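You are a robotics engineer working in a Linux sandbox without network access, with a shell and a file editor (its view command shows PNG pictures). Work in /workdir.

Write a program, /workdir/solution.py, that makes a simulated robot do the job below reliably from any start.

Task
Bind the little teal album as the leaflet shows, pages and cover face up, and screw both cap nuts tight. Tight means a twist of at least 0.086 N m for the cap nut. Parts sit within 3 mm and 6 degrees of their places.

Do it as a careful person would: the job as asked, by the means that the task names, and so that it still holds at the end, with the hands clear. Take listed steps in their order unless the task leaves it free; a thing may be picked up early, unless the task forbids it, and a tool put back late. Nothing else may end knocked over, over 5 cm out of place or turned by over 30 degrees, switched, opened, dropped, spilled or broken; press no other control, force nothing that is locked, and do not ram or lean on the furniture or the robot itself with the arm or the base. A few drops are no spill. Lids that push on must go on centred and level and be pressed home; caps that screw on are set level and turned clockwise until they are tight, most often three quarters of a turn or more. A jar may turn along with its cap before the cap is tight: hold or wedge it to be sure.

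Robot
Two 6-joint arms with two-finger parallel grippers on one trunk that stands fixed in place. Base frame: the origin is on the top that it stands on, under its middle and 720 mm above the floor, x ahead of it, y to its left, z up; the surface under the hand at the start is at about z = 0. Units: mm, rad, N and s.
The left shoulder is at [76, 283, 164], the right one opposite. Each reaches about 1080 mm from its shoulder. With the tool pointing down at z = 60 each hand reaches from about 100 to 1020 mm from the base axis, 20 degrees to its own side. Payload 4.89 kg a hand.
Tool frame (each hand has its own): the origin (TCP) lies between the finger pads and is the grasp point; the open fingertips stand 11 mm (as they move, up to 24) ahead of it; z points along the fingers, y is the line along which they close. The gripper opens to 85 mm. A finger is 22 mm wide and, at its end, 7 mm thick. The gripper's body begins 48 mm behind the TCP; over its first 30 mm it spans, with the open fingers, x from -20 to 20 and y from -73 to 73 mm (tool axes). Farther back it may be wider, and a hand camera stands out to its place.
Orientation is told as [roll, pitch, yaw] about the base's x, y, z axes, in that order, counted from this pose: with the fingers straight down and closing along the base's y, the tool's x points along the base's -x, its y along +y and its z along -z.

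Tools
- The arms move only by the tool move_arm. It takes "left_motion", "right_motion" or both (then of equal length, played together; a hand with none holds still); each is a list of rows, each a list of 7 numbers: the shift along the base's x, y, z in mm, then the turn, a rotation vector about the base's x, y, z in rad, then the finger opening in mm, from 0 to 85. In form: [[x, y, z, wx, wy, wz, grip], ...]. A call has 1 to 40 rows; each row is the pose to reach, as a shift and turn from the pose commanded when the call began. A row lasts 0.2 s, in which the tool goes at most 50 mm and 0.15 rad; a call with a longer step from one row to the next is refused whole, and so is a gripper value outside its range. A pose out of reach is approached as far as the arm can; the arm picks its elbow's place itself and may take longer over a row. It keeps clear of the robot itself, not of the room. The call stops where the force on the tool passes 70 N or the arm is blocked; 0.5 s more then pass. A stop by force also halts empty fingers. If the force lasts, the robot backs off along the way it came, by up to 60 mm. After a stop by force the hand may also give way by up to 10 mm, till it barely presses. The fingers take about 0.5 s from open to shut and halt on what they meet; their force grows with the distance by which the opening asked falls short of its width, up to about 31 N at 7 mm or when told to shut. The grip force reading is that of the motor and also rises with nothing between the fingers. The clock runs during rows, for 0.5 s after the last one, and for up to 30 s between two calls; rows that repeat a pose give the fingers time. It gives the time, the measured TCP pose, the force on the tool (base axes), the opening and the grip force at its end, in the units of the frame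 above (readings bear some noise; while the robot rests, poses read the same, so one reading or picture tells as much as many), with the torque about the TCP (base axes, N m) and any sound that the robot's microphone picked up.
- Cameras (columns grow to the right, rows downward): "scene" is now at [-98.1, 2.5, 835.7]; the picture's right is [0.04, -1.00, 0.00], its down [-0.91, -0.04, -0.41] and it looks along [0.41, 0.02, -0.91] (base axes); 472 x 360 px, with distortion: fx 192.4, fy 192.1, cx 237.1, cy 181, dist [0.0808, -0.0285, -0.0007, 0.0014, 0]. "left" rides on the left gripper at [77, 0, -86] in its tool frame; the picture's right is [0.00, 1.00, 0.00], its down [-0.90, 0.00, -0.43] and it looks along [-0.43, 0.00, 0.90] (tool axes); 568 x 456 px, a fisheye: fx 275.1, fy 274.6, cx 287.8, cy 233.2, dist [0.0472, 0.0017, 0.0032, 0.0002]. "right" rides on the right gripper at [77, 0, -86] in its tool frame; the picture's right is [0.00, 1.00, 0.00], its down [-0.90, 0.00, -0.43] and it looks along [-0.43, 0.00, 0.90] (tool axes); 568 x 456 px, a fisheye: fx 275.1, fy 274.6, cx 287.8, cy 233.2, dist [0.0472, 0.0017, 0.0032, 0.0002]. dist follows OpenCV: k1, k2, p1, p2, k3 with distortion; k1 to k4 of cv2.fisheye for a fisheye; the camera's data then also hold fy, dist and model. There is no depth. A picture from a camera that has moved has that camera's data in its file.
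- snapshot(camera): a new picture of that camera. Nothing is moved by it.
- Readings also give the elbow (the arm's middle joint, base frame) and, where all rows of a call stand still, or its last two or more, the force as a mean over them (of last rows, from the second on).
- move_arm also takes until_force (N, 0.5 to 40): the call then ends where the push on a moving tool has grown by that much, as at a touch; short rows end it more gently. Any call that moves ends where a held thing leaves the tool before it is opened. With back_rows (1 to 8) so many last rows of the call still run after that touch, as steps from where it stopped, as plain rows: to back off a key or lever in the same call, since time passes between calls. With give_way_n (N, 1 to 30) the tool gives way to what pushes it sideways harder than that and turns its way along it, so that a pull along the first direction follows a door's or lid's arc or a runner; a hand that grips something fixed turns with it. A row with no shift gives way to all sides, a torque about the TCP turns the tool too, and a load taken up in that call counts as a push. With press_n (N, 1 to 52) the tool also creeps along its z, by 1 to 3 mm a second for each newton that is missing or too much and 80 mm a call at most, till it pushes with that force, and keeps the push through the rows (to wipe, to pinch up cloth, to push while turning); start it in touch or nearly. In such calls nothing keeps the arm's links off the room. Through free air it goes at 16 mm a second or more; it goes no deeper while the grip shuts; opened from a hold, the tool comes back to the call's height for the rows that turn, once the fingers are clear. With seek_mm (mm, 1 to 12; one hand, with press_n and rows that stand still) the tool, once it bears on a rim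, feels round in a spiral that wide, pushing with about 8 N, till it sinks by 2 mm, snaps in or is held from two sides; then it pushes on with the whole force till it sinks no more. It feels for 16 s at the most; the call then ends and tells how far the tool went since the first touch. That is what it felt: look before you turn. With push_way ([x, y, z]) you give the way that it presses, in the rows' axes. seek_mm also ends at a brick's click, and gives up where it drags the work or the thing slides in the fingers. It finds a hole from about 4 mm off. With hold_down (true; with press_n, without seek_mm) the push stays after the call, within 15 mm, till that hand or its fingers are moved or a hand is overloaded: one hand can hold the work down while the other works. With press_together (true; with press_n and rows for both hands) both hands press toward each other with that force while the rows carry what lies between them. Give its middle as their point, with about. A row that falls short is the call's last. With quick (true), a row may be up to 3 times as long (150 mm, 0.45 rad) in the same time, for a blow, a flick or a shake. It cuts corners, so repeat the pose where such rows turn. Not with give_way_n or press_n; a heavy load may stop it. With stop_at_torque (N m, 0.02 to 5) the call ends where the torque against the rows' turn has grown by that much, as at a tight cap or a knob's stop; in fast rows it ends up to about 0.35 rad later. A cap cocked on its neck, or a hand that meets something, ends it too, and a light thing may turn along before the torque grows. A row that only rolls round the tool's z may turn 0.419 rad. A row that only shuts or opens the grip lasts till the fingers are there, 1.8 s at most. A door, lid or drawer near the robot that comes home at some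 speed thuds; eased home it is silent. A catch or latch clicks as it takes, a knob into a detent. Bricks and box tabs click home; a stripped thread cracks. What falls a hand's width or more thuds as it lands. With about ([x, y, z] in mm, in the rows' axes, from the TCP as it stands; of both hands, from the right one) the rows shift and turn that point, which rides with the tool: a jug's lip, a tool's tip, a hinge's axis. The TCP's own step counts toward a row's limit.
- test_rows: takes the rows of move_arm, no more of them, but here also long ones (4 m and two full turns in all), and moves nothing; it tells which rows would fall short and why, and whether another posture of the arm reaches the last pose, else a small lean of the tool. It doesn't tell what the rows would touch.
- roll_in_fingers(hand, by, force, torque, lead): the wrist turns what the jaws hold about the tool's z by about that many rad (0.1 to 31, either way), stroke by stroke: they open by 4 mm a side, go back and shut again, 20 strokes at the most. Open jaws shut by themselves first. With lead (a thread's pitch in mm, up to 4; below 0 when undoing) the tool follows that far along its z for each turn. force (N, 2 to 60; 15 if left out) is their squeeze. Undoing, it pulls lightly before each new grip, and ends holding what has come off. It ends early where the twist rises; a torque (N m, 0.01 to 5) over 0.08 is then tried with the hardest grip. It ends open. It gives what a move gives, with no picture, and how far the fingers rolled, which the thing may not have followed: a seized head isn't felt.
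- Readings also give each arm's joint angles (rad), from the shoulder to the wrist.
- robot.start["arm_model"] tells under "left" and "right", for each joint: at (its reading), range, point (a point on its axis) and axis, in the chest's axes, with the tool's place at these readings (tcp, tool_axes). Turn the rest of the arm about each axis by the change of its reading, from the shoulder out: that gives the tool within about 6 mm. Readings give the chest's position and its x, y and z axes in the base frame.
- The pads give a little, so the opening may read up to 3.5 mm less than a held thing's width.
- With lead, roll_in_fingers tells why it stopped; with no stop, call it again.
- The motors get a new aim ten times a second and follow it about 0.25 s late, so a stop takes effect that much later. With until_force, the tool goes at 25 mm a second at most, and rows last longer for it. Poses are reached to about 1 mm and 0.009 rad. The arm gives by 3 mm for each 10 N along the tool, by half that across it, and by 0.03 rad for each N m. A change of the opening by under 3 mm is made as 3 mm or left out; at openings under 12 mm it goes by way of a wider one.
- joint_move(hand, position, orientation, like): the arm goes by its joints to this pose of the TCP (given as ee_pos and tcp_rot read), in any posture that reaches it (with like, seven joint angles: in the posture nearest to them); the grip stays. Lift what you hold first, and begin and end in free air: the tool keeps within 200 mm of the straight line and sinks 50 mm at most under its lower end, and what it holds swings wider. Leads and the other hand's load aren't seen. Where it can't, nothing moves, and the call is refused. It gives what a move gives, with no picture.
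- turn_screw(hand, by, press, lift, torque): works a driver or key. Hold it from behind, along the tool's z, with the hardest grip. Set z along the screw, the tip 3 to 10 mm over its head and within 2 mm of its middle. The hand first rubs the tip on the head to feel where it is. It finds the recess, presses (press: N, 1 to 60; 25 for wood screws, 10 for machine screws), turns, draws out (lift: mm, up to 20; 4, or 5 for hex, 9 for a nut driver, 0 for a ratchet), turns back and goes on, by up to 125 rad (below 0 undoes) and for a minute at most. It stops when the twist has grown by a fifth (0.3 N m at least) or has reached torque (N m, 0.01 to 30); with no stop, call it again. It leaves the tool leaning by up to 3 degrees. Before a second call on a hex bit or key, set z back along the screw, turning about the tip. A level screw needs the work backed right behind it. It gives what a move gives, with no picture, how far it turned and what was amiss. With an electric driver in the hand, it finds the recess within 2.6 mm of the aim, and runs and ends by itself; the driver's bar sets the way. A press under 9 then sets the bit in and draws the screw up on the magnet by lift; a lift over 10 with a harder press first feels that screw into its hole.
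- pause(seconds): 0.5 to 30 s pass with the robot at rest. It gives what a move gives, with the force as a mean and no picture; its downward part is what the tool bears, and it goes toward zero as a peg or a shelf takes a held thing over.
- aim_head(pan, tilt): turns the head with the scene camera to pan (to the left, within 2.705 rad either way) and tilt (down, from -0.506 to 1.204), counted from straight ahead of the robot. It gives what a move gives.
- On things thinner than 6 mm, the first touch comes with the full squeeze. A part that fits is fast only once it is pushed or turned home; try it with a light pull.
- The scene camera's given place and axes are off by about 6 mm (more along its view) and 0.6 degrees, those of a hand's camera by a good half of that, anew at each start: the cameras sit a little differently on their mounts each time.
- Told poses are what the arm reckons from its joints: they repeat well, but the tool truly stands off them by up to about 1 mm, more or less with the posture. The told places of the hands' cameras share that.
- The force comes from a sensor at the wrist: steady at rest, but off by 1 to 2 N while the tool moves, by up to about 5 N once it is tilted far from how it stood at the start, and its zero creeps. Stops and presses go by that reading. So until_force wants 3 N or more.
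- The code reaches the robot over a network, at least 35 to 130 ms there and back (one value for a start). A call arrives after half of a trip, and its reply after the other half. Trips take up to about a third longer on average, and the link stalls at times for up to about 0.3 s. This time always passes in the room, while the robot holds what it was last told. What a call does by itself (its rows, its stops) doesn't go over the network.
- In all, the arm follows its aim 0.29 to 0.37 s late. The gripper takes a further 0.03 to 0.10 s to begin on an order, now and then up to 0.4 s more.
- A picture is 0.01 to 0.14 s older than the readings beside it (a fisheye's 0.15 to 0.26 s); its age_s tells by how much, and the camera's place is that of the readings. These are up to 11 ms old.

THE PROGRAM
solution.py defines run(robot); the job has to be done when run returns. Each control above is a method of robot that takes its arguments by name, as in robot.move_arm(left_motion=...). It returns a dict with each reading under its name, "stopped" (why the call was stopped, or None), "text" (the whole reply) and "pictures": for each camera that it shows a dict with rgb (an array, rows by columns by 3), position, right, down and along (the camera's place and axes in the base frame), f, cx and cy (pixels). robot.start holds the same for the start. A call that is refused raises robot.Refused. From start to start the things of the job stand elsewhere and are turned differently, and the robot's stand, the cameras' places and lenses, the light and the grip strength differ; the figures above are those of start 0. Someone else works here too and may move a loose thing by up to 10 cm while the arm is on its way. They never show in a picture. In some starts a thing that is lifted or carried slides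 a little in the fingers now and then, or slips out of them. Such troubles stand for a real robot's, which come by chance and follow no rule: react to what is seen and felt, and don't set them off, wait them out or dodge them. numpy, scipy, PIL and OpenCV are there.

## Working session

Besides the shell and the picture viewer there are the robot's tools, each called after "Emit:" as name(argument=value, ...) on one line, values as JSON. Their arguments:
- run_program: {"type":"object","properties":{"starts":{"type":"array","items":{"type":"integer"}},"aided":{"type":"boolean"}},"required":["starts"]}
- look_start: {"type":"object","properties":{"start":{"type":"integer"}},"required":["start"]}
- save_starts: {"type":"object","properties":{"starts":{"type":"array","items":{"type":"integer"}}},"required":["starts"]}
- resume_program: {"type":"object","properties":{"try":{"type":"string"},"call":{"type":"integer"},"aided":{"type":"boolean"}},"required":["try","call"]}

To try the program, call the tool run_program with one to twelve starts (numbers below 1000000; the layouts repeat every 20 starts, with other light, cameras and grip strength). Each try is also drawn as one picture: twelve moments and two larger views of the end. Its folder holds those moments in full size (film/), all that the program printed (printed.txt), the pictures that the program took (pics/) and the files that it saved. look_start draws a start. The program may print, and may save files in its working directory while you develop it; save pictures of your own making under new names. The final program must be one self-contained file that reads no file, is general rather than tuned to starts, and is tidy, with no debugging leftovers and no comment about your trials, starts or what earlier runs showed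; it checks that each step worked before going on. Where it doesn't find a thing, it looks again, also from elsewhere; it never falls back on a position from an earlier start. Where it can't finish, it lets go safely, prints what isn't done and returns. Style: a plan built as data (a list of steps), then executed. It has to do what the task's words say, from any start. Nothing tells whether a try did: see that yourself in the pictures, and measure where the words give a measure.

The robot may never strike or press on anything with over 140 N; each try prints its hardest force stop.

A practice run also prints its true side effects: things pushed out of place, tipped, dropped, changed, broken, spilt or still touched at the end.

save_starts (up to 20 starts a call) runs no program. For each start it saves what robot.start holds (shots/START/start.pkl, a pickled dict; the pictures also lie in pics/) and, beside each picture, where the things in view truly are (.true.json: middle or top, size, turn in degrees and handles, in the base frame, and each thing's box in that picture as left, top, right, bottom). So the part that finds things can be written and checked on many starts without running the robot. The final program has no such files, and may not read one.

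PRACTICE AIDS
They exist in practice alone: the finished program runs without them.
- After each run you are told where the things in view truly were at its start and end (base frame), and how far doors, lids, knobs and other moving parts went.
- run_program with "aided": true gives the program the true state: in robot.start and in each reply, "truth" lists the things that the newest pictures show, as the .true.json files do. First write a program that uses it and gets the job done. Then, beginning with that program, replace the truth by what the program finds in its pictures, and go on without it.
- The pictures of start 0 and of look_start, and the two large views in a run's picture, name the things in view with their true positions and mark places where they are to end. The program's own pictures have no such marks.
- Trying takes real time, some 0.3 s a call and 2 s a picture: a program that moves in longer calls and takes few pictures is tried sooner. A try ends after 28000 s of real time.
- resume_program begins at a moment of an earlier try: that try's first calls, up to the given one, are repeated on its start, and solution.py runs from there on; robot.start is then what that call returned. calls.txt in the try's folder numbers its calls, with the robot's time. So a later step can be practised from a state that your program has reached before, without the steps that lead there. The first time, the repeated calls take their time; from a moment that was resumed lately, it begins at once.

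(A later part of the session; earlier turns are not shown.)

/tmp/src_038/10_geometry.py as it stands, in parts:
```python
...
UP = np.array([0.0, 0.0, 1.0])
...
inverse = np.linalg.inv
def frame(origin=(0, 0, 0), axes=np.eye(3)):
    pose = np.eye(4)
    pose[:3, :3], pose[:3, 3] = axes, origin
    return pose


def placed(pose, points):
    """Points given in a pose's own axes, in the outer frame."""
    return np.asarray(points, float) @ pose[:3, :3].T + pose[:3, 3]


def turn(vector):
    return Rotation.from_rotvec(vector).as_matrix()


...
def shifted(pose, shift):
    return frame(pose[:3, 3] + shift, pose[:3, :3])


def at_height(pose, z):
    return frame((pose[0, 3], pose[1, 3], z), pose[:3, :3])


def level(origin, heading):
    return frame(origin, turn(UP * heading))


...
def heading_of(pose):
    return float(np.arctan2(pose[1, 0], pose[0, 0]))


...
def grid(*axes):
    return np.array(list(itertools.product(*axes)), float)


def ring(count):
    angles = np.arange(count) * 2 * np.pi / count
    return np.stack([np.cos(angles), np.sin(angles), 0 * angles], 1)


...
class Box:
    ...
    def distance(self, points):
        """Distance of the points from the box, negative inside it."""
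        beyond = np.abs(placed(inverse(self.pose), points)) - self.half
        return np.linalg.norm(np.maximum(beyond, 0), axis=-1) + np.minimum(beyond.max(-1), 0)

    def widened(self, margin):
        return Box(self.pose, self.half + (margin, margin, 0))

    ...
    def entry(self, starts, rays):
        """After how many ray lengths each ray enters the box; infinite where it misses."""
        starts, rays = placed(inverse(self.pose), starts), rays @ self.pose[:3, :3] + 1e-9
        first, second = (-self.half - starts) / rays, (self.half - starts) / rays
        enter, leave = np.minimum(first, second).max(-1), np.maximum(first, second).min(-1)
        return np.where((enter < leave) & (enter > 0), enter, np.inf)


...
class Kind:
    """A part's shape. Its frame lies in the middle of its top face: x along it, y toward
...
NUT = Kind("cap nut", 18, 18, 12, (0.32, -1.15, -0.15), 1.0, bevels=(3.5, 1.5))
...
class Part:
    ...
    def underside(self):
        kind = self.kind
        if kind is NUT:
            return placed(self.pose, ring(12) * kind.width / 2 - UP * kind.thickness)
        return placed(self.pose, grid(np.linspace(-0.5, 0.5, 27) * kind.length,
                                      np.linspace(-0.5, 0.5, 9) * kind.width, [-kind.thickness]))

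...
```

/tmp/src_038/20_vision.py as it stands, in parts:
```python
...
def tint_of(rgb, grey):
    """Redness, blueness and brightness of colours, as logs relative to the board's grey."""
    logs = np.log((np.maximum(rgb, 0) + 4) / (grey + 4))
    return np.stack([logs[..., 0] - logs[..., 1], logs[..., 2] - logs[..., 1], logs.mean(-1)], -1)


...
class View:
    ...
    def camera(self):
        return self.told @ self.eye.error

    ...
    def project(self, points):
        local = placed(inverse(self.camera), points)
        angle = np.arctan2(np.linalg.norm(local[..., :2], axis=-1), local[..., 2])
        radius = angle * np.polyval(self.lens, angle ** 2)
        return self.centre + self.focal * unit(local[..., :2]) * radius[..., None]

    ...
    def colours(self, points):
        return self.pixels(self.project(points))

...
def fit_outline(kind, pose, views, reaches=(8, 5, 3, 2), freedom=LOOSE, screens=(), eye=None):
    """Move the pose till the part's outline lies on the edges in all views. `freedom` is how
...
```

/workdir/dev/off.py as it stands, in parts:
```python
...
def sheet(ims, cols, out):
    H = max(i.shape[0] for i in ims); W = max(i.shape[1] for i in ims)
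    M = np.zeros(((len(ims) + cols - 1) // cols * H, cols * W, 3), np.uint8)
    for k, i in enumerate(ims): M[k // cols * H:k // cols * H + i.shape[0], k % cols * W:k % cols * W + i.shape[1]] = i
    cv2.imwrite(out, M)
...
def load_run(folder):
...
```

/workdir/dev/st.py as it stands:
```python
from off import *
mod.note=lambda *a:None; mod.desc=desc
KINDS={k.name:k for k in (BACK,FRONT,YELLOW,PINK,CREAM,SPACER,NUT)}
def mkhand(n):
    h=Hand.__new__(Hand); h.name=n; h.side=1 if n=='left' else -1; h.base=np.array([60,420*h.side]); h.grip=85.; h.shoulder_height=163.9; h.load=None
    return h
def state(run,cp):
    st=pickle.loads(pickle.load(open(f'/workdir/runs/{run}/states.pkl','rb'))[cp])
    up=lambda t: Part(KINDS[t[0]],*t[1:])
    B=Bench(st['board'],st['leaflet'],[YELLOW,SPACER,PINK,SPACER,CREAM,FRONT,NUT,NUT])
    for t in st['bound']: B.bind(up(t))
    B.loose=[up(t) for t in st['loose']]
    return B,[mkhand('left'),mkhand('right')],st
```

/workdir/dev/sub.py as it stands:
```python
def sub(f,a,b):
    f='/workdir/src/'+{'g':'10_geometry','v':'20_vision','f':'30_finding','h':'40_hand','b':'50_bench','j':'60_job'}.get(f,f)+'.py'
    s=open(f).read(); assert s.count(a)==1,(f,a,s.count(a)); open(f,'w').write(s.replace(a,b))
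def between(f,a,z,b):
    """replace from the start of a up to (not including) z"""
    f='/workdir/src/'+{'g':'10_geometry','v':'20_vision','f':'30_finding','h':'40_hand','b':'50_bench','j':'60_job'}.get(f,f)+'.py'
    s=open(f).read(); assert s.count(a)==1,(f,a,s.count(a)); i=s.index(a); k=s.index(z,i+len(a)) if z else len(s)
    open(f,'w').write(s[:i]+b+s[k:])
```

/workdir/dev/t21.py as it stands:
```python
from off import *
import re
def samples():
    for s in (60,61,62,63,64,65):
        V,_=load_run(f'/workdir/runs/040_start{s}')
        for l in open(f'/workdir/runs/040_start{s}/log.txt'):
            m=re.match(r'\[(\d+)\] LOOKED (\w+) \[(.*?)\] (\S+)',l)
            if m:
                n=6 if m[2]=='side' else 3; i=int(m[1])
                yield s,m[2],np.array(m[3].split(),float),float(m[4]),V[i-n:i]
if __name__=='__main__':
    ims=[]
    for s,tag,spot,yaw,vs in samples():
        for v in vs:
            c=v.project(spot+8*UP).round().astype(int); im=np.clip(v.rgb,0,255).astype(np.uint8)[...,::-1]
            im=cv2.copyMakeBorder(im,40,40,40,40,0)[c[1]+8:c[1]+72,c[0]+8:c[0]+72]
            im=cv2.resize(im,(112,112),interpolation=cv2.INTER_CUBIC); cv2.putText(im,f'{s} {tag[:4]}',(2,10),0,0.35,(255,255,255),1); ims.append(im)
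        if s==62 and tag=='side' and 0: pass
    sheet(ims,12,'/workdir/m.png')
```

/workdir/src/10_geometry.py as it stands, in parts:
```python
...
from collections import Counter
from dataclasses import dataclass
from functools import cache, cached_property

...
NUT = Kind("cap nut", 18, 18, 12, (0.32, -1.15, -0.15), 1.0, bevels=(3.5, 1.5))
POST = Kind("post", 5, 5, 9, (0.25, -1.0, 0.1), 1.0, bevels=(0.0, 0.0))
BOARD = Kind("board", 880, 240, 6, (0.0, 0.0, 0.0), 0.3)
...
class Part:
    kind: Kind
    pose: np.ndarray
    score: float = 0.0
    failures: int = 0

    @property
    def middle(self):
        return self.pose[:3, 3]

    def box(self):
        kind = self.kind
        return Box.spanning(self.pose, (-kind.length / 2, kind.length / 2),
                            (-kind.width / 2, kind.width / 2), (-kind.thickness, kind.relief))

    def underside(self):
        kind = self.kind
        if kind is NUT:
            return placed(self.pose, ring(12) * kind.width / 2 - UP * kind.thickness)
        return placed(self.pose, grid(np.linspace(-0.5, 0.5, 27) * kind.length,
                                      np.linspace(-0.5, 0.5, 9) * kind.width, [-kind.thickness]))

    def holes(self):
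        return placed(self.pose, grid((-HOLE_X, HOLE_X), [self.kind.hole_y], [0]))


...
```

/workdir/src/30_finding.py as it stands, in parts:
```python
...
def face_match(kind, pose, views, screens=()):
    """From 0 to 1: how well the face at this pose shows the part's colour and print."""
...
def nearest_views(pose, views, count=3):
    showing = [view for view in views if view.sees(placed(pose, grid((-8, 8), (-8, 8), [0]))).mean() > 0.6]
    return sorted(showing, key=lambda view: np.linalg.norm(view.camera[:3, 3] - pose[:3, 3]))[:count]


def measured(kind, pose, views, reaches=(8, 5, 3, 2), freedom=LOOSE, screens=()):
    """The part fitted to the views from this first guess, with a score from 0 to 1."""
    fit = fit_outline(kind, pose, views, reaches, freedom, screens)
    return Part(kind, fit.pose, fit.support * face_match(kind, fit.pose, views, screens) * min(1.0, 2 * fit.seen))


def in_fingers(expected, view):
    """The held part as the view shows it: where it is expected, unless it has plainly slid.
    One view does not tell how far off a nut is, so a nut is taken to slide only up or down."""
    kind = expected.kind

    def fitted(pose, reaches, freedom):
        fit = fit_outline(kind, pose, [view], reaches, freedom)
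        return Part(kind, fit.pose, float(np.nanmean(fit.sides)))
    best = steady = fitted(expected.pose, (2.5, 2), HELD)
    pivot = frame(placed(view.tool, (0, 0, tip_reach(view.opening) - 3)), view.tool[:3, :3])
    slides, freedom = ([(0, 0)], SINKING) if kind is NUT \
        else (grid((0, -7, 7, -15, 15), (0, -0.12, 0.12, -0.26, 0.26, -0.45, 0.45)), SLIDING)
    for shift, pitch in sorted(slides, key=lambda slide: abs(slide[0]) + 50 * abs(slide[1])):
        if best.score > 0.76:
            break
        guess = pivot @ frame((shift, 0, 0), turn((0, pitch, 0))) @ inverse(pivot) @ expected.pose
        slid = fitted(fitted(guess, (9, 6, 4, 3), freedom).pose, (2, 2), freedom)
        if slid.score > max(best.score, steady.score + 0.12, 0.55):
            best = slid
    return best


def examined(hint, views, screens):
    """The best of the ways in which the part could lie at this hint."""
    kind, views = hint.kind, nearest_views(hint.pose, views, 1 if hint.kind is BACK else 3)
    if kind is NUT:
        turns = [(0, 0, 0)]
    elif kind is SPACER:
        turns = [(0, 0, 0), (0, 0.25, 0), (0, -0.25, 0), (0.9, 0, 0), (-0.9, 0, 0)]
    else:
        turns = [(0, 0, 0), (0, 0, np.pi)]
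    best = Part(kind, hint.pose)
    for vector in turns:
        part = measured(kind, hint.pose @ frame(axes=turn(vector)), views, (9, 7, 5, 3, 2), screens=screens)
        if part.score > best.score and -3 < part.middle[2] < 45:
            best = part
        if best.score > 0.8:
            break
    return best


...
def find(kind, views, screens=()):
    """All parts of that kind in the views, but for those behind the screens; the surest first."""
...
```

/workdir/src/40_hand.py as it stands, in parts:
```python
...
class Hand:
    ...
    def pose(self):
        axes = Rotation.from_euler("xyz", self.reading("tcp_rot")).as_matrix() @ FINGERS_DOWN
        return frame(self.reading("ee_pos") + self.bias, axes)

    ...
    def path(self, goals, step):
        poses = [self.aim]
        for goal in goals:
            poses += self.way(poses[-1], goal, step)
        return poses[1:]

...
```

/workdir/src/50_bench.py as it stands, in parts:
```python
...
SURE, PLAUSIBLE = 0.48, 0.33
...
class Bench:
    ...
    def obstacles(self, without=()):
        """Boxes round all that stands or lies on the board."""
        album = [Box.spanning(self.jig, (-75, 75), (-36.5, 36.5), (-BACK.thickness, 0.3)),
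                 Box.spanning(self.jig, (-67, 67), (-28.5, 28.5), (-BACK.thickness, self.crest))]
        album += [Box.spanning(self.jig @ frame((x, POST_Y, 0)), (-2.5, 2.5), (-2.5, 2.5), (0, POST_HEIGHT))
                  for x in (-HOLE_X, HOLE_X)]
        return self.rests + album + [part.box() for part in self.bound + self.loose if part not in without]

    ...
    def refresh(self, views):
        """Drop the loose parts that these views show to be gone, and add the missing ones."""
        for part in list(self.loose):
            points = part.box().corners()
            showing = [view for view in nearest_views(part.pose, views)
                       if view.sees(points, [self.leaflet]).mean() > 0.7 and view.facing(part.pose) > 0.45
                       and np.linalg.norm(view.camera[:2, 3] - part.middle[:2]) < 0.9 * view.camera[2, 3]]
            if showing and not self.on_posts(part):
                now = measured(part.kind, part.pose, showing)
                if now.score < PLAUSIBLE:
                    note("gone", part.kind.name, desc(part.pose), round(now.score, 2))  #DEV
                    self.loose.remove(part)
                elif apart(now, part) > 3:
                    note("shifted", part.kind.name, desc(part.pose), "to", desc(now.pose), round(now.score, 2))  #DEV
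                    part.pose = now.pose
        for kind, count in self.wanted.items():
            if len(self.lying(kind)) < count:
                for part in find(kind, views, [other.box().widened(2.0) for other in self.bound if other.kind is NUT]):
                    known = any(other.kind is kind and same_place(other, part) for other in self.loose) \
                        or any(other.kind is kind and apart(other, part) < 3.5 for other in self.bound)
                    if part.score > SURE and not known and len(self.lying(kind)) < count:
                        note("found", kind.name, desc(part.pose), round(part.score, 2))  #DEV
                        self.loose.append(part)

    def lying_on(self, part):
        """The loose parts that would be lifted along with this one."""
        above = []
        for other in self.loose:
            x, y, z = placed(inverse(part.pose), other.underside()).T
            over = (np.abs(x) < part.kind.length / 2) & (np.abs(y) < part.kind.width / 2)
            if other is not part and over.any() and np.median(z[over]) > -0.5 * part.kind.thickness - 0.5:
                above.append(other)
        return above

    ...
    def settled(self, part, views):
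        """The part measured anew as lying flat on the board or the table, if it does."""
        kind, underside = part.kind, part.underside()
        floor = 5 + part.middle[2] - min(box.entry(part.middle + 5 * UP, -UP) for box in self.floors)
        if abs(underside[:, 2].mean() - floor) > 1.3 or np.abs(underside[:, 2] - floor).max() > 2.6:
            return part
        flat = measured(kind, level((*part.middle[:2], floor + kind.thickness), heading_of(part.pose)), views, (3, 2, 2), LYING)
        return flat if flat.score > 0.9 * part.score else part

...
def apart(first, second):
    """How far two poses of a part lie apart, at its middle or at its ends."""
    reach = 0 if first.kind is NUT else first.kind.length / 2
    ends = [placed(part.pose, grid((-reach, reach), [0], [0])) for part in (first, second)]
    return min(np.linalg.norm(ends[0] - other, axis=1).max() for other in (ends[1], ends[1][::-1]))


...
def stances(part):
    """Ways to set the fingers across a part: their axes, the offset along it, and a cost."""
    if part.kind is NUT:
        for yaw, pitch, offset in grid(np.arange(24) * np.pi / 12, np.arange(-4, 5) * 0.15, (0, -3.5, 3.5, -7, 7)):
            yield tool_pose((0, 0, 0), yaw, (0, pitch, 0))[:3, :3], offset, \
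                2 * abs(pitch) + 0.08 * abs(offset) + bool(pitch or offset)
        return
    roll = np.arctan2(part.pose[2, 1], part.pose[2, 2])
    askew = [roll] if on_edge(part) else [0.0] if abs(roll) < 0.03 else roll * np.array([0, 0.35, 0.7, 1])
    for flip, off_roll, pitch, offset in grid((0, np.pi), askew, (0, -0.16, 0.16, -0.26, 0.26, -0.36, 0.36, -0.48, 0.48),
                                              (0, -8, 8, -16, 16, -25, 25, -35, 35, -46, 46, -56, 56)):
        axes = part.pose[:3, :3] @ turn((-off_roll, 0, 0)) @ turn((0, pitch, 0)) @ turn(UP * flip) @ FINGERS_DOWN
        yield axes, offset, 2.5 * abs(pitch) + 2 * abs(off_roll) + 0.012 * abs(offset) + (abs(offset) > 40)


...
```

View /workdir/m.png

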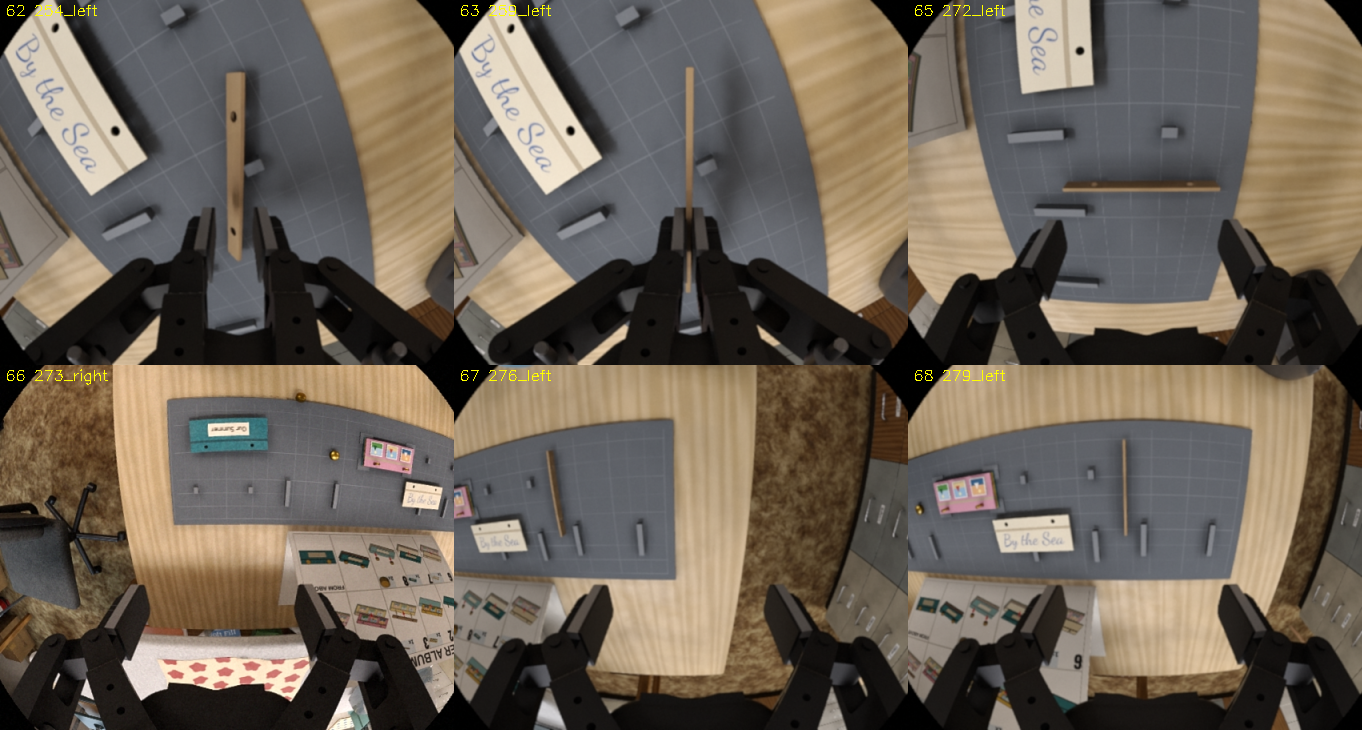

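```bash
cd /workdir && cp -r src /tmp/src_040 && python3 - <<'E'
import sys; sys.path.insert(0,'dev')
from sub import *
sub('g','from dataclasses import dataclass\n','from dataclasses import dataclass, replace\n')
sub('g','POST = Kind("post"','UPTURNED_NUT = replace(NUT, bevels=(0.3, 3.0))\nPOST = Kind("post"')
sub('g','''    failures: int = 0

''','''    failures: int = 0
    tipped: int = 0    # a nut's quarter turns from upright; its pose is level even so, with x along a lying axis

''')
sub('f','''def in_fingers(expected, view):''','''def shows_thread(pose, views):
    """Whether the nut's upper face is its flat foot with the dark thread, not its shiny dome."""
    votes = []
    for view in views:
        rim, middle = (tint_of(view.colours(placed(pose, radius * ring(12))), view.grey)[:, 2] for radius in (6.0, 1.2))
        votes.append(np.ptp(np.percentile(rim, (15, 85))) < 0.3 and np.median(rim) - np.median(middle) > 0.5)
    return np.mean(votes) >= 0.5


def sighted(kind, pose, views, reaches=(8, 5, 3, 2), screens=()):
    """The loose part as measured from this guess; a nut may be upside down or on its side."""
    part = measured(kind, pose, views, reaches, screens=screens)
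    if kind is not NUT or not views:
        return part
    fit = fit_outline(UPTURNED_NUT, part.pose, views, (6, 4, 3, 2), screens=screens)
    if fit.support > 0.5 and shows_thread(fit.pose, views):
        return Part(NUT, fit.pose, fit.support * min(1.0, 2 * fit.seen), tipped=2)
    match = face_match(NUT, part.pose, views, screens)
    if part.score > 0.72 or match < 0.4:
        return part
    centre, lying = part.middle - UP * NUT.thickness / 2, frame((NUT.thickness / 2, 0, 0), turn((0, np.pi / 2, 0)))
    fits = {heading: fit_outline(UPTURNED_NUT, level(centre, heading) @ lying, views, (7, 5, 3, 2), screens=screens)
            for heading in np.arange(16) * np.pi / 8}
    heading, fit = max(fits.items(), key=lambda item: item[1].support)
    score = fit.support * match * min(1.0, 2 * fit.seen)
    top = placed(fit.pose, UP * -NUT.thickness / 2) + UP * (NUT.thickness - NUT.width / 2)
    return Part(NUT, level(top, heading), score, tipped=1) if score > part.score + 0.1 else part


def in_fingers(expected, view):''')
sub('f','''(0.9, 0, 0), (-0.9, 0, 0)]''','''(0.9, 0, 0), (-0.9, 0, 0), (1.3, 0, 0), (-1.3, 0, 0)]''')
sub('f','''        part = measured(kind, hint.pose @ frame(axes=turn(vector)), views, (9, 7, 5, 3, 2), screens=screens)''',
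'''        part = sighted(kind, hint.pose @ frame(axes=turn(vector)), views, (9, 7, 5, 3, 2), screens)''')
sub('b','''                now = measured(part.kind, part.pose, showing)''','''                now = sighted(part.kind, part.pose, showing)''')
sub('b','''                    part.pose = now.pose
''','''                    part.pose, part.tipped = now.pose, now.tipped
''')
sub('b','''                for part in find(kind, views, [other.box().widened(2.0) for other in self.bound if other.kind is NUT]):
''','''                for part in find(kind, views, [other.box().widened(2.0) for other in self.bound if other.kind is NUT]):
                    part = self.rested(part, nearest_views(part.pose, views)) if kind is NUT and part.score > SURE else part
''')
sub('b','''    def lying_on(self, part):''','''    def rested(self, nut, views):
        """The nut moved along the line of sight till it stands on something, if it fits the views
        there too: one view does not tell how far off it is."""
        options, half = [], UP * NUT.thickness / 2
        for view in views[:1]:
            eye = view.camera[:3, 3]
            ray = nut.middle - half - eye
            for box in self.floors + [box for box in self.obstacles() if box.half[:2].min() > 20]:
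                reach = box.entry(eye - half, ray)
                if abs(reach - 1) < 0.4 and box.distance(eye - half + reach * ray + UP) > 0.5:
                    options.append(sighted(NUT, shifted(nut.pose, (reach - 1) * ray), views, (4, 3, 2)))
        options = [option for option in options if option.score > 0.85 * nut.score]
        return max(options, key=lambda option: option.middle[2], default=nut)

    def lying_on(self, part):''')
sub('b','''        if abs(underside[:, 2].mean() - floor) > 1.3 or''','''        if part.tipped:
            return replace(part, pose=at_height(part.pose, floor + kind.thickness)) if underside[0, 2] < floor + 4.5 else part
        if abs(underside[:, 2].mean() - floor) > 1.3 or''')
sub('b','''        for yaw, pitch, offset in grid(np.arange(24) * np.pi / 12, np.arange(-4, 5) * 0.15, (0, -3.5, 3.5, -7, 7)):''',
'''        yaws = heading_of(part.pose) + np.array([0, np.pi]) if part.tipped == 1 else np.arange(24) * np.pi / 12
        for yaw, pitch, offset in grid(yaws, np.arange(-4, 5) * 0.15, (0, -3.5, 3.5, -7, 7)):''')
E
cat > dev/t23.py <<'E'
from t21 import *
from st import *
B,_,_=state('040_start60',1)
for s,tag,spot,yaw,vs in samples():
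    B,_,_=state(f'040_start{s}',1); B.loose=[]
    out=[]
    for v in vs:
        c=[p for p in find(NUT,[v]) if np.linalg.norm(p.middle-spot)<45]
        if c:
            r=B.rested(c[0],[v]); out.append(f'{c[0].tipped}/{r.tipped} {r.score:.2f} z{r.middle[2]:.0f}')
        else: out.append('none')
    c=[p for p in find(NUT,vs[:1]) if np.linalg.norm(p.middle-spot)<45]
    two=''
    if c:
        p=sighted(NUT,B.rested(c[0],vs[:1]).pose,[vs[0],vs[2 if tag=='side' else 1]],(6,4,3,2,2))
        two=f'TWO {p.tipped} {p.score:.2f} z{p.middle[2]:.1f} hd {np.degrees(heading_of(p.pose)-yaw)%180:.0f}'
    print(s,tag[:4],two,'|',' | '.join(out))
E
cd dev && time python3 t23.py
```

```text
60 side TWO 2 0.82 z19.6 hd 42 | 2/2 1.00 z16 | 2/2 1.00 z17 | 2/2 0.93 z18 | 2/2 0.90 z19 | 2/2 0.79 z18 | 2/2 1.00 z18
60 uptu TWO 2 0.82 z19.2 hd 42 | 2/2 0.90 z16 | 2/2 0.86 z17 | 2/2 1.00 z18
60 upri TWO 2 0.82 z19.9 hd 42 | 2/2 0.88 z16 | 2/2 0.95 z18 | 2/2 0.95 z17
60 side TWO 2 0.79 z21.0 hd 78 | 2/2 0.90 z16 | 2/2 0.88 z19 | none | 2/2 0.81 z17 | none | 2/2 1.00 z19
60 uptu TWO 2 0.68 z21.4 hd 78 | 2/2 0.90 z16 | none | 2/2 0.90 z19
60 upri TWO 2 0.77 z21.1 hd 78 | 2/2 0.90 z16 | none | 2/2 1.00 z18
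61 side TWO 2 0.69 z20.4 hd 78 | 2/2 0.86 z17 | 2/2 0.93 z18 | none | 2/2 0.83 z17 | 2/2 0.95 z18 | 2/2 1.00 z18
61 uptu TWO 2 0.62 z21.3 hd 78 | 2/2 0.86 z17 | none | 2/2 1.00 z17
61 upri TWO 2 0.73 z21.3 hd 78 | 2/2 0.81 z16 | none | 2/2 1.00 z18
61 side TWO 0 0.92 z18.1 hd 91 | 0/0 1.00 z18 | 0/0 0.86 z17 | 0/0 0.86 z17 | 0/0 1.00 z18 | 0/0 0.83 z17 | 0/0 0.88 z18
61 uptu TWO 1 0.68 z19.2 hd 1 | 1/1 0.95 z16 | 1/1 0.66 z12 | 1/1 0.93 z14
61 upri TWO 1 0.64 z18.8 hd 1 | 1/1 0.89 z16 | 1/1 0.65 z12 | 1/1 0.80 z12
62 side TWO 1 0.71 z18.5 hd 0 | 1/1 1.00 z15 | 1/1 0.89 z14 | 1/1 0.60 z10 | 1/1 0.88 z16 | 1/1 0.69 z12 | 1/1 0.90 z14
62 uptu TWO 2 0.76 z21.5 hd 113 | 2/2 0.93 z16 | 2/2 0.90 z20 | 2/2 1.00 z19
63 side TWO 1 0.72 z19.4 hd 1 | 1/1 0.88 z16 | 1/1 0.75 z14 | 1/1 0.81 z10 | 1/1 0.83 z16 | 1/1 0.75 z16 | 1/1 0.71 z14
63 uptu TWO 2 0.83 z20.4 hd 114 | 2/2 0.90 z17 | 2/2 0.95 z19 | 2/2 1.00 z19
63 upri TWO 0 0.89 z19.3 hd 114 | 0/0 0.95 z17 | 0/0 0.86 z17 | 0/0 0.93 z18
63 side TWO 2 0.74 z20.2 hd 90 | 2/2 0.83 z17 | 2/2 0.90 z18 | none | 2/2 0.86 z17 | 2/2 0.93 z17 | 2/2 1.00 z19
63 uptu TWO 2 0.70 z19.5 hd 90 | 2/2 0.81 z17 | none | 2/2 1.00 z18
63 upri TWO 2 0.70 z20.6 hd 90 | 2/2 0.83 z17 | none | 2/2 1.00 z17
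64 side TWO 2 0.75 z20.9 hd 91 | 2/2 0.93 z16 | 2/2 0.90 z17 | 2/2 0.86 z14 | 2/2 0.90 z17 | 2/2 0.55 z18 | 2/2 1.00 z18
64 uptu TWO 2 0.68 z20.9 hd 91 | 2/2 0.88 z17 | none | 2/2 1.00 z17
64 upri TWO 2 0.71 z20.6 hd 91 | 2/2 0.88 z17 | 2/2 0.88 z20 | 2/2 1.00 z17
64 side TWO 2 0.88 z20.1 hd 100 | 2/2 0.81 z17 | 2/2 0.93 z17 | 2/2 0.95 z16 | 2/2 1.00 z17 | none | 2/2 1.00 z17
64 uptu TWO 2 0.92 z20.0 hd 100 | 2/2 0.95 z18 | 2/2 1.00 z16 | none
64 upri TWO 2 0.89 z19.6 hd 100 | 2/2 0.86 z17 | 2/2 1.00 z16 | 2/2 1.00 z17
65 side TWO 2 0.69 z20.2 hd 92 | 2/2 0.76 z16 | 2/2 0.83 z17 | 2/2 0.90 z20 | 2/2 0.83 z16 | 2/2 0.93 z20 | 2/2 1.00 z19
65 uptu TWO 2 0.75 z21.2 hd 92 | 2/2 0.83 z16 | 2/2 0.86 z20 | 2/2 1.00 z17
65 upri TWO 2 0.67 z20.4 hd 92 | 2/2 0.81 z16 | 2/2 0.93 z20 | 2/2 1.00 z17
65 side TWO 1 0.68 z18.9 hd 175 | 1/1 0.76 z17 | 1/1 0.71 z10 | 1/1 0.81 z13 | 1/1 0.98 z16 | 1/1 0.75 z12 | 1/1 0.74 z14
65 uptu TWO 2 0.77 z21.0 hd 62 | 2/2 0.93 z16 | 2/2 0.90 z19 | 2/2 1.00 z17
65 upri TWO 0 0.90 z19.0 hd 62 | 0/0 0.90 z17 | 0/0 0.79 z17 | 0/0 0.98 z18
real	1m9.580s
user	1m8.855s
sys	0m0.672s
```

```bash
cd /workdir && python3 - <<'E'
import sys; sys.path.insert(0,'dev')
from sub import *
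between('b','''    def rested(self, nut, views):''','''    def lying_on(self, part):''','''    def rested(self, nut, views):
        """The nut moved along the line of sight till it stands on something, if it fits the views
        there too: one view does not tell how far off it is."""
        poses = []
        for view in views[:1]:
            start = view.camera[:3, 3] - UP * NUT.thickness / 2
            ray = nut.middle - UP * NUT.thickness - start
            for box in self.floors + [box for box in self.obstacles() if box.half[:2].min() > 20]:
                reach = box.entry(start, ray)
                if abs(reach - 1) < 0.4 and box.distance(start + reach * ray + UP) > 0.5:
                    poses.append(shifted(nut.pose, (reach - 1) * ray))
        poses.sort(key=lambda pose: -pose[2, 3])
        return next((replace(nut, pose=pose) for pose in poses if sighted(NUT, pose, views).score > 0.8 * nut.score), nut)

''')
E
cat > dev/t24.py <<'E'
from t21 import *
from st import *
for s,tag,spot,yaw,vs in samples():
    B,_,_=state(f'040_start{s}',1); B.loose=[]
    c=[p for p in find(NUT,vs[:1]) if np.linalg.norm(p.middle-spot)<45]
    r=B.rested(c[0],vs[:1]); out=[]
    for v in vs[1:]:
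        p=sighted(NUT,r.pose,[v]); out.append(f'{p.tipped} {p.score:.2f} d{apart(p,r):.1f}')
    print(s,tag[:4],r.tipped,f'z{r.middle[2]:.1f}',' | '.join(out))
V,_=load_run('/workdir/runs/039_start77')
for i in (131,133,141,143,144,146,147,149):
    B,_,_=state('039_start77',-3); B.loose=[]; B.bound=[p for p in B.bound]
    vs=[V[i-1]]
    print(i,[(p.tipped,round(p.score,2),p.middle,B.rested(p,vs).middle) for p in find(NUT,vs,[o.box().widened(2.0) for o in B.bound if o.kind is NUT]) if p.score>SURE])
E
cd dev && time python3 t24.py
```

```text
60 side 2 z18.2 2 1.00 d1.5 | 2 0.93 d0.6 | 2 0.90 d0.9 | 2 0.79 d0.8 | 2 1.00 d0.7
60 uptu 2 z18.2 2 0.86 d1.4 | 2 1.00 d0.3
60 upri 2 z18.2 2 0.98 d1.2 | 2 0.95 d1.4
60 side 2 z18.2 2 0.86 d0.5 | 2 0.86 d1.1 | 2 0.81 d1.3 | 2 0.62 d3.8 | 2 1.00 d1.2
60 uptu 2 z18.2 2 0.81 d3.4 | 2 0.98 d1.2
60 upri 2 z18.2 2 0.71 d1.3 | 2 1.00 d0.3
61 side 2 z18.2 2 0.93 d0.4 | 2 0.93 d2.3 | 2 0.83 d1.4 | 2 0.95 d0.5 | 2 1.00 d0.7
61 uptu 2 z18.2 2 0.86 d1.6 | 2 1.00 d1.1
61 upri 2 z18.2 2 0.88 d2.3 | 2 1.00 d0.7
61 side 0 z18.2 0 0.86 d1.0 | 0 0.90 d0.9 | 0 1.00 d1.1 | 0 0.83 d1.1 | 0 0.88 d0.6
61 uptu 1 z18.2 1 0.63 d6.2 | 1 0.93 d4.8
61 upri 1 z18.2 1 0.65 d6.8 | 1 0.80 d5.9
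62 side 1 z18.3 1 0.90 d4.4 | 1 0.60 d9.0 | 1 0.88 d3.0 | 1 0.66 d6.6 | 1 0.90 d5.4
62 uptu 2 z18.3 2 0.90 d1.9 | 2 1.00 d0.5
63 side 1 z18.2 1 0.81 d5.2 | 1 0.81 d9.2 | 1 0.83 d3.1 | 1 0.76 d7.7 | 1 0.69 d4.4
63 uptu 2 z18.2 2 0.93 d1.0 | 2 1.00 d1.2
63 upri 0 z18.2 0 0.86 d1.2 | 0 0.93 d0.5
63 side 2 z18.2 2 0.90 d0.8 | 2 0.57 d4.1 | 2 0.86 d1.6 | 2 0.93 d1.4 | 2 1.00 d0.7
63 uptu 2 z18.2 2 0.90 d0.7 | 2 1.00 d0.8
63 upri 2 z18.2 2 1.00 d1.2 | 2 1.00 d1.3
64 side 2 z17.8 2 0.90 d1.0 | 2 0.93 d2.6 | 2 0.90 d1.3 | 2 0.55 d2.7 | 2 1.00 d0.7
64 uptu 2 z17.8 2 0.60 d2.1 | 2 1.00 d0.8
64 upri 2 z17.8 2 0.88 d2.7 | 2 1.00 d0.7
64 side 2 z17.8 2 0.93 d1.4 | 2 0.95 d2.1 | 2 1.00 d1.4 | 2 0.57 d3.6 | 2 1.00 d1.2
64 uptu 2 z17.8 2 1.00 d2.0 | 0 0.15 d2.4
64 upri 2 z17.8 2 1.00 d2.3 | 2 1.00 d0.7
65 side 2 z17.8 2 0.81 d1.4 | 2 0.93 d2.7 | 2 0.86 d2.3 | 2 0.93 d2.1 | 2 1.00 d1.3
65 uptu 2 z17.8 2 0.86 d2.2 | 2 1.00 d1.4
65 upri 2 z17.8 2 0.95 d2.2 | 2 1.00 d1.2
65 side 1 z17.8 1 0.62 d5.6 | 1 0.81 d5.8 | 1 0.95 d2.4 | 1 0.73 d6.5 | 1 0.76 d4.0
65 uptu 2 z17.8 2 0.93 d1.9 | 2 1.00 d1.0
65 upri 0 z17.8 0 0.79 d1.2 | 0 1.00 d0.2
131 [(0, 1.0, array([227.5 ,  28.06,  18.03]), array([227.5 ,  28.15,  17.9 ])), (0, 0.98, array([ 307.05, -124.56,   18.88]), array([ 300.87, -126.62,   36.83]))]
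133 [(0, 0.88, array([228.05,  27.69,  16.1 ]), array([227.67,  26.99,  17.9 ])), (0, 0.79, array([ 312.47, -135.2 ,   19.13]), array([ 300.46, -126.46,   36.82]))]
141 [(0, 0.74, array([ 299.92, -117.99,   19.32]), array([ 301.19, -127.59,   36.83]))]
143 [(0, 0.98, array([ 301.08, -119.92,   19.37]), array([ 301.01, -127.61,   36.83]))]
144 [(0, 0.95, array([ 309.7 , -127.99,   19.26]), array([ 302.56, -127.44,   33.72]))]
146 [(0, 0.83, array([ 299.55, -136.88,   18.12]), array([ 300.47, -127.61,   36.82]))]
147 [(0, 0.88, array([ 309.83, -126.21,   18.81]), array([ 300.93, -127.16,   36.83]))]
149 [(0, 0.83, array([ 299.61, -137.18,   18.15]), array([ 300.6 , -127.74,   36.82]))]
real	0m23.874s
user	0m23.098s
sys	0m0.467s
```

```bash
cd /workdir && cat > dev/t25.py <<'E'
from st import *
import re
# false alarms: tipped nuts in ordinary runs
n=0
for run in sorted(glob.glob('/workdir/runs/038_*')):
    V,_=load_run(run); log=open(run+'/log.txt').read()
    idx=[int(m[1]) for m in re.finditer(r'\[(\d+)\] inspect cap nut',log)]
    sets=[V[2:8]]+[V[i-2:i] for i in idx]+[[V[i-1]] for i in idx]+[[V[i]] for i in idx]+[[v] for v in V[18:len(V):9]]
    out=[]
    for k,vs in enumerate(sets):
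        P=find(NUT,vs); n+=sum(p.score>SURE for p in P)
        out+=[(k,vs[0].file.split('/')[-1],p.tipped,round(p.score,2),p.middle.round(0)) for p in P if p.tipped and p.score>PLAUSIBLE]
    print(run[-11:],len(sets),out,flush=True)
print(n)
E
cd dev && time python3 t25.py
```

```text
038_start60 9 [(2, '103_right.png', 1, 0.38, array([276.,  19.,  18.])), (2, '103_right.png', 1, 0.34, array([250.,  21.,  16.])), (3, '136_right.png', 1, 0.5, array([249., -74.,  21.])), (3, '136_right.png', 1, 0.39, array([251., -42.,  21.])), (3, '136_right.png', 1, 0.37, array([227.,  -0.,  13.]))]
038_start61 21 [(1, '289_right.png', 1, 0.5, array([ 524., -631.,   15.])), (4, '293_right.png', 1, 0.35, array([ 329., -614.,   13.])), (11, '096_right.png', 1, 0.47, array([281., -46.,  12.])), (12, '129_right.png', 1, 0.41, array([276., -12.,  20.])), (12, '129_right.png', 1, 0.35, array([281., -46.,  13.])), (17, '303_right.png', 1, 0.6, array([ 358., -448.,   25.]))]
038_start62 20 [(0, '007_left.png', 1, 0.38, array([ 430., -189.,   19.])), (0, '007_left.png', 1, 0.37, array([ 443., -202.,   -3.])), (7, '071_right.png', 1, 0.45, array([ 593., -122.,   11.])), (7, '071_right.png', 1, 0.44, array([ 590., -263.,   12.])), (8, '100_left.png', 1, 0.36, array([281.,  -5.,  13.]))]
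038_start63 20 [(3, '349_right.png', 1, 0.37, array([ 458., -618.,   14.])), (10, '072_right.png', 1, 0.46, array([ 399., -249.,   15.])), (12, '126_right.png', 1, 0.46, array([ 300., -125.,   14.])), (12, '126_right.png', 1, 0.35, array([ 281., -127.,   11.]))]
038_start64 16 [(2, '325_right.png', 1, 0.86, array([339., -14.,  11.])), (9, '141_left.png', 1, 0.61, array([215., 479.,  16.])), (9, '141_left.png', 1, 0.46, array([275., 476.,  19.])), (14, '294_left.png', 1, 0.37, array([139., 649.,  13.]))]
038_start65 17 [(0, '007_left.png', 1, 0.61, array([ 419., -149.,   27.])), (1, '293_right.png', 1, 0.72, array([ 590., -127.,   13.])), (3, '296_right.png', 1, 0.72, array([ 590., -127.,   13.])), (7, '071_right.png', 1, 0.55, array([ 606., -185.,    9.])), (14, '296_right.png', 1, 0.72, array([ 590., -127.,   13.])), (15, '320_right.png', 1, 0.6, array([331., -16.,  22.])), (16, '362_left.png', 1, 0.56, array([241., 490.,  12.])), (16, '362_left.png', 1, 0.48, array([444., 488.,  14.])), (16, '362_left.png', 1, 0.47, array([162., 490.,  16.]))]
038_start66 19 [(10, '071_right.png', 1, 1.0, array([ 608., -195.,   13.])), (18, '347_right.png', 1, 0.71, array([339., -93.,  17.]))]
038_start68 20 [(1, '279_right.png', 1, 0.78, array([ 589., -128.,   14.])), (2, '330_right.png', 1, 0.34, array([ 541., -129.,    7.])), (4, '283_right.png', 1, 0.78, array([ 589., -128.,   14.])), (12, '131_right.png', 1, 0.35, array([281., -45.,  14.])), (18, '323_right.png', 1, 0.86, array([319., -17.,  19.]))]
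038_start69 17 [(0, '007_left.png', 1, 0.36, array([ 320., -173.,   22.])), (14, '297_right.png', 1, 0.57, array([328.,  86.,  24.])), (15, '341_right.png', 1, 0.62, array([347.,  21.,  17.]))]
038_start71 23 [(1, '370_right.png', 1, 0.8, array([ 581., -170.,   12.])), (2, '393_right.png', 1, 0.56, array([ 562., -178.,    9.])), (4, '373_right.png', 1, 0.8, array([ 581., -170.,   12.])), (13, '172_right.png', 1, 0.39, array([ 299., -125.,   24.])), (16, '285_left.png', 1, 0.37, array([293., -26.,   8.])), (20, '407_right.png', 1, 0.6, array([ 430., -328.,   19.]))]
205
real	1m24.455s
user	1m21.726s
sys	0m1.183s
```

```bash
cd /workdir && cat > dev/t25.py <<'E'
from st import *
import re
ims=[]; keep=[]
for run in sorted(glob.glob('/workdir/runs/038_*')):
    V,_=load_run(run); log=open(run+'/log.txt').read()
    idx=[int(m[1]) for m in re.finditer(r'\[(\d+)\] inspect cap nut',log)]
    sets=[V[2:8]]+[V[i-2:i] for i in idx]+[[V[i-1]] for i in idx]+[[V[i]] for i in idx]+[[v] for v in V[18:len(V):9]]
    for k,vs in enumerate(sets):
        for p in find(NUT,vs):
            if p.tipped and p.score>0.42:
                v=nearest_views(p.pose,vs)[0]
                c=v.project(p.middle-3*UP).round().astype(int); im=np.clip(v.rgb,0,255).astype(np.uint8)[...,::-1]
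                im=cv2.copyMakeBorder(im,40,40,40,40,0)[c[1]+8:c[1]+72,c[0]+8:c[0]+72]
                im=cv2.resize(im,(128,128),interpolation=cv2.INTER_CUBIC); cv2.putText(im,f'{run[-2:]} {p.tipped} {p.score:.2f}',(2,12),0,0.45,(255,0,255),1); ims.append(im)
print(len(ims))
if ims: sheet(ims,9,'/workdir/m.png')
E
cd dev && time python3 t25.py
```

```text
Traceback (most recent call last):
  File "/workdir/dev/t25.py", line 11, in <module>
    v=nearest_views(p.pose,vs)[0]
      ~~~~~~~~~~~~~~~~~~~~~~~~^^^
IndexError: list index out of range

real	0m11.444s
user	0m11.046s
sys	0m0.362s
```

View /workdir/m.png

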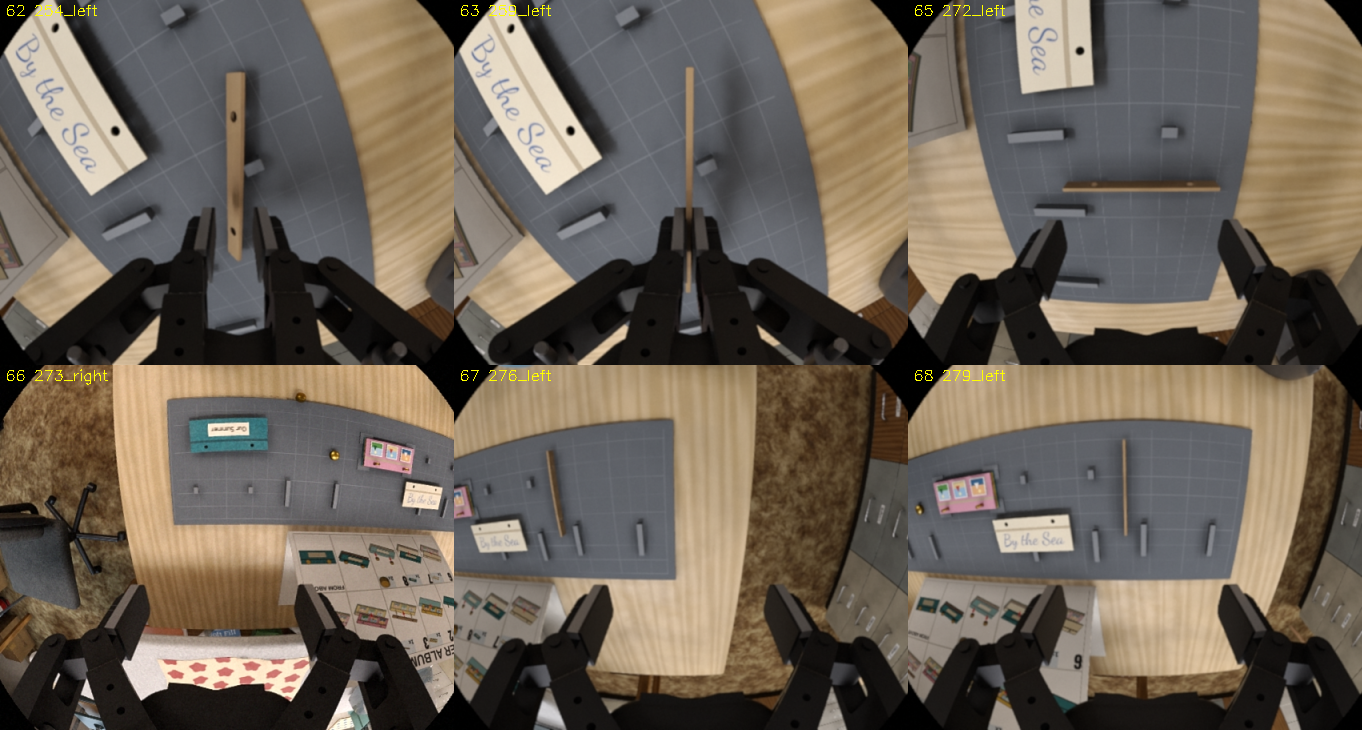

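```bash
cd /workdir && sed -i 's/v=nearest_views(p.pose,vs)\[0\]/v=(nearest_views(p.pose,vs) or vs)[0]/; s/c=v.project(p.middle-3\*UP).round().astype(int)/c=np.clip(v.project(p.middle-3*UP).round().astype(int),0,(567,455))/' dev/t25.py && rm m.png && cd dev && time python3 t25.py
```

```text
31
real	1m23.719s
user	1m23.007s
sys	0m0.775s
```

View /workdir/m.png

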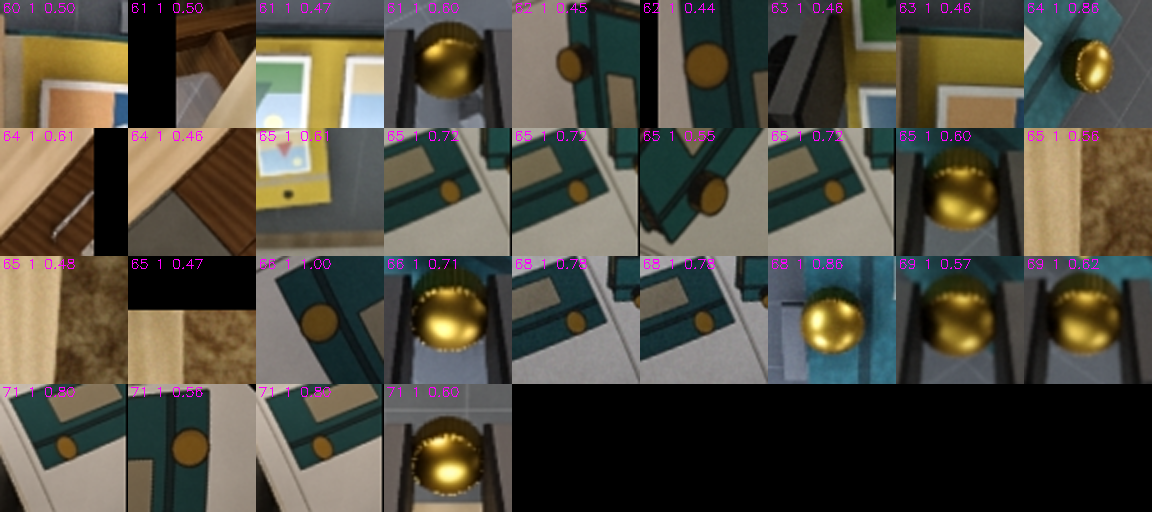

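```bash
cd /workdir && python3 - <<'E'
import sys; sys.path.insert(0,'dev')
from sub import *
between('f','''def sighted(kind, pose, views''','''def in_fingers''','''def stands_out(pose, views):
    """From 0 to 1: how much of a ring round the nut is plainly less yellow than the nut itself."""
    shares = []
    for view in views:
        own, round_it = (tint_of(view.colours(placed(pose, radius * ring(16) - 3 * UP)), view.grey)[:, 1] for radius in (3, 15))
        shares.append(np.mean(round_it > 0.6 * np.median(own)))
    return float(np.mean(shares))


def on_its_side(pose, views, screens):
    """The nut as it would lie on its side near this pose."""
    lying = frame((NUT.thickness / 2, 0, NUT.width / 2 - NUT.thickness), turn((0, np.pi / 2, 0)))
    fits = {heading: fit_outline(UPTURNED_NUT, level(pose[:3, 3], heading) @ lying, views, (7, 5, 3, 2), (1, 6, 6), screens)
            for heading in np.arange(16) * np.pi / 8}
    heading, fit = max(fits.items(), key=lambda item: item[1].support)
    pose = fit.pose @ inverse(lying)
    score = fit.support * fit.seen * face_match(NUT, pose, views, screens) * stands_out(pose, views)
    return Part(NUT, pose, score, tipped=1)


def sighted(kind, pose, views, reaches=(8, 5, 3, 2), screens=()):
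    """The loose part as measured from this guess; a nut may be upside down or on its side."""
    part = measured(kind, pose, views, reaches, screens=screens)
    if kind is not NUT or not views:
        return part
    fit = fit_outline(UPTURNED_NUT, part.pose, views, (6, 4, 3, 2), screens=screens)
    if fit.support > 0.5 and shows_thread(fit.pose, views):
        return Part(NUT, fit.pose, fit.support * min(1.0, 2 * fit.seen), tipped=2)
    if part.score < 0.72 and face_match(NUT, part.pose, views, screens) > 0.4:
        lying = on_its_side(at_height(part.pose, pose[2, 3]), views, screens)
        return lying if lying.score > part.score + 0.1 else part
    return part


''')
sub('b','''                for part in find(kind, views, [other.box().widened(2.0) for other in self.bound if other.kind is NUT]):
''','''                for part in find(kind, views, screens):
''')
sub('b','''        for kind, count in self.wanted.items():
''','''        screens = [self.leaflet] + [part.box().widened(2.0) for part in self.bound if part.kind is NUT]
        for kind, count in self.wanted.items():
''')
E
sed -i 's/for p in find(NUT,vs):/for p in find(NUT,vs,[state(run[-11:],1)[0].leaflet]):/; s/p.score>0.42/p.score>0.33/' dev/t25.py
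rm -f m.png; cd dev && (python3 t23.py | grep -E "TWO [01]" > /tmp/a.txt; python3 t24.py | grep -E "^6. .... [01]" >> /tmp/a.txt) & cd /workdir/dev; python3 t25.py; wait; cat /tmp/a.txt
```

```text
14
61 side TWO 0 0.92 z18.1 hd 91 | 0/0 1.00 z18 | 0/0 0.86 z18 | 0/0 0.90 z18 | 0/0 0.98 z18 | 0/0 0.83 z18 | 0/0 0.88 z18
61 uptu TWO 1 0.62 z18.9 hd 1 | 1/1 0.95 z18 | 1/1 0.48 z18 | 1/1 0.89 z18
61 upri TWO 1 0.66 z18.6 hd 1 | 1/1 0.93 z18 | 1/1 0.75 z18 | 1/1 0.76 z18
62 side TWO 1 0.70 z18.4 hd 0 | 1/1 0.98 z18 | 1/1 0.93 z18 | 1/1 0.66 z18 | 1/1 0.80 z18 | 1/1 0.65 z18 | 1/1 0.88 z18
63 side TWO 1 0.69 z19.1 hd 1 | 1/1 0.88 z18 | 1/1 0.79 z18 | 1/1 0.72 z18 | 1/1 0.83 z18 | 1/1 0.79 z18 | 1/1 0.71 z18
63 upri TWO 0 0.89 z19.3 hd 114 | 0/0 0.95 z18 | 0/0 0.83 z18 | 0/0 0.93 z18
65 side TWO 1 0.65 z18.5 hd 175 | 1/1 0.76 z18 | 1/1 0.79 z18 | 1/1 0.69 z18 | 1/1 0.93 z18 | 1/1 0.69 z18 | 1/1 0.79 z18
65 upri TWO 0 0.87 z19.0 hd 62 | 0/0 0.90 z18 | 0/0 0.76 z18 | 0/0 1.00 z18
61 side 0 z18.2 0 0.86 d1.0 | 0 0.90 d0.9 | 0 1.00 d1.1 | 0 0.83 d1.1 | 0 0.88 d0.6
61 uptu 1 z18.2 1 0.45 d0.5 | 1 0.89 d0.2
61 upri 1 z18.2 1 0.67 d0.4 | 1 0.76 d1.0
62 side 1 z18.3 1 0.90 d0.5 | 1 0.66 d0.8 | 1 0.80 d1.2 | 1 0.61 d2.8 | 1 0.88 d0.5
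63 side 1 z18.2 1 0.79 d2.7 | 1 0.75 d0.7 | 1 0.86 d3.3 | 1 0.79 d0.8 | 0 0.57 d2.3
63 upri 0 z18.2 0 0.86 d1.2 | 0 0.93 d0.5
65 side 1 z17.8 1 0.76 d1.0 | 1 0.66 d0.4 | 1 0.93 d1.2 | 1 0.69 d0.5 | 1 0.74 d0.7
65 upri 0 z17.8 0 0.79 d1.2 | 0 1.00 d0.2
```

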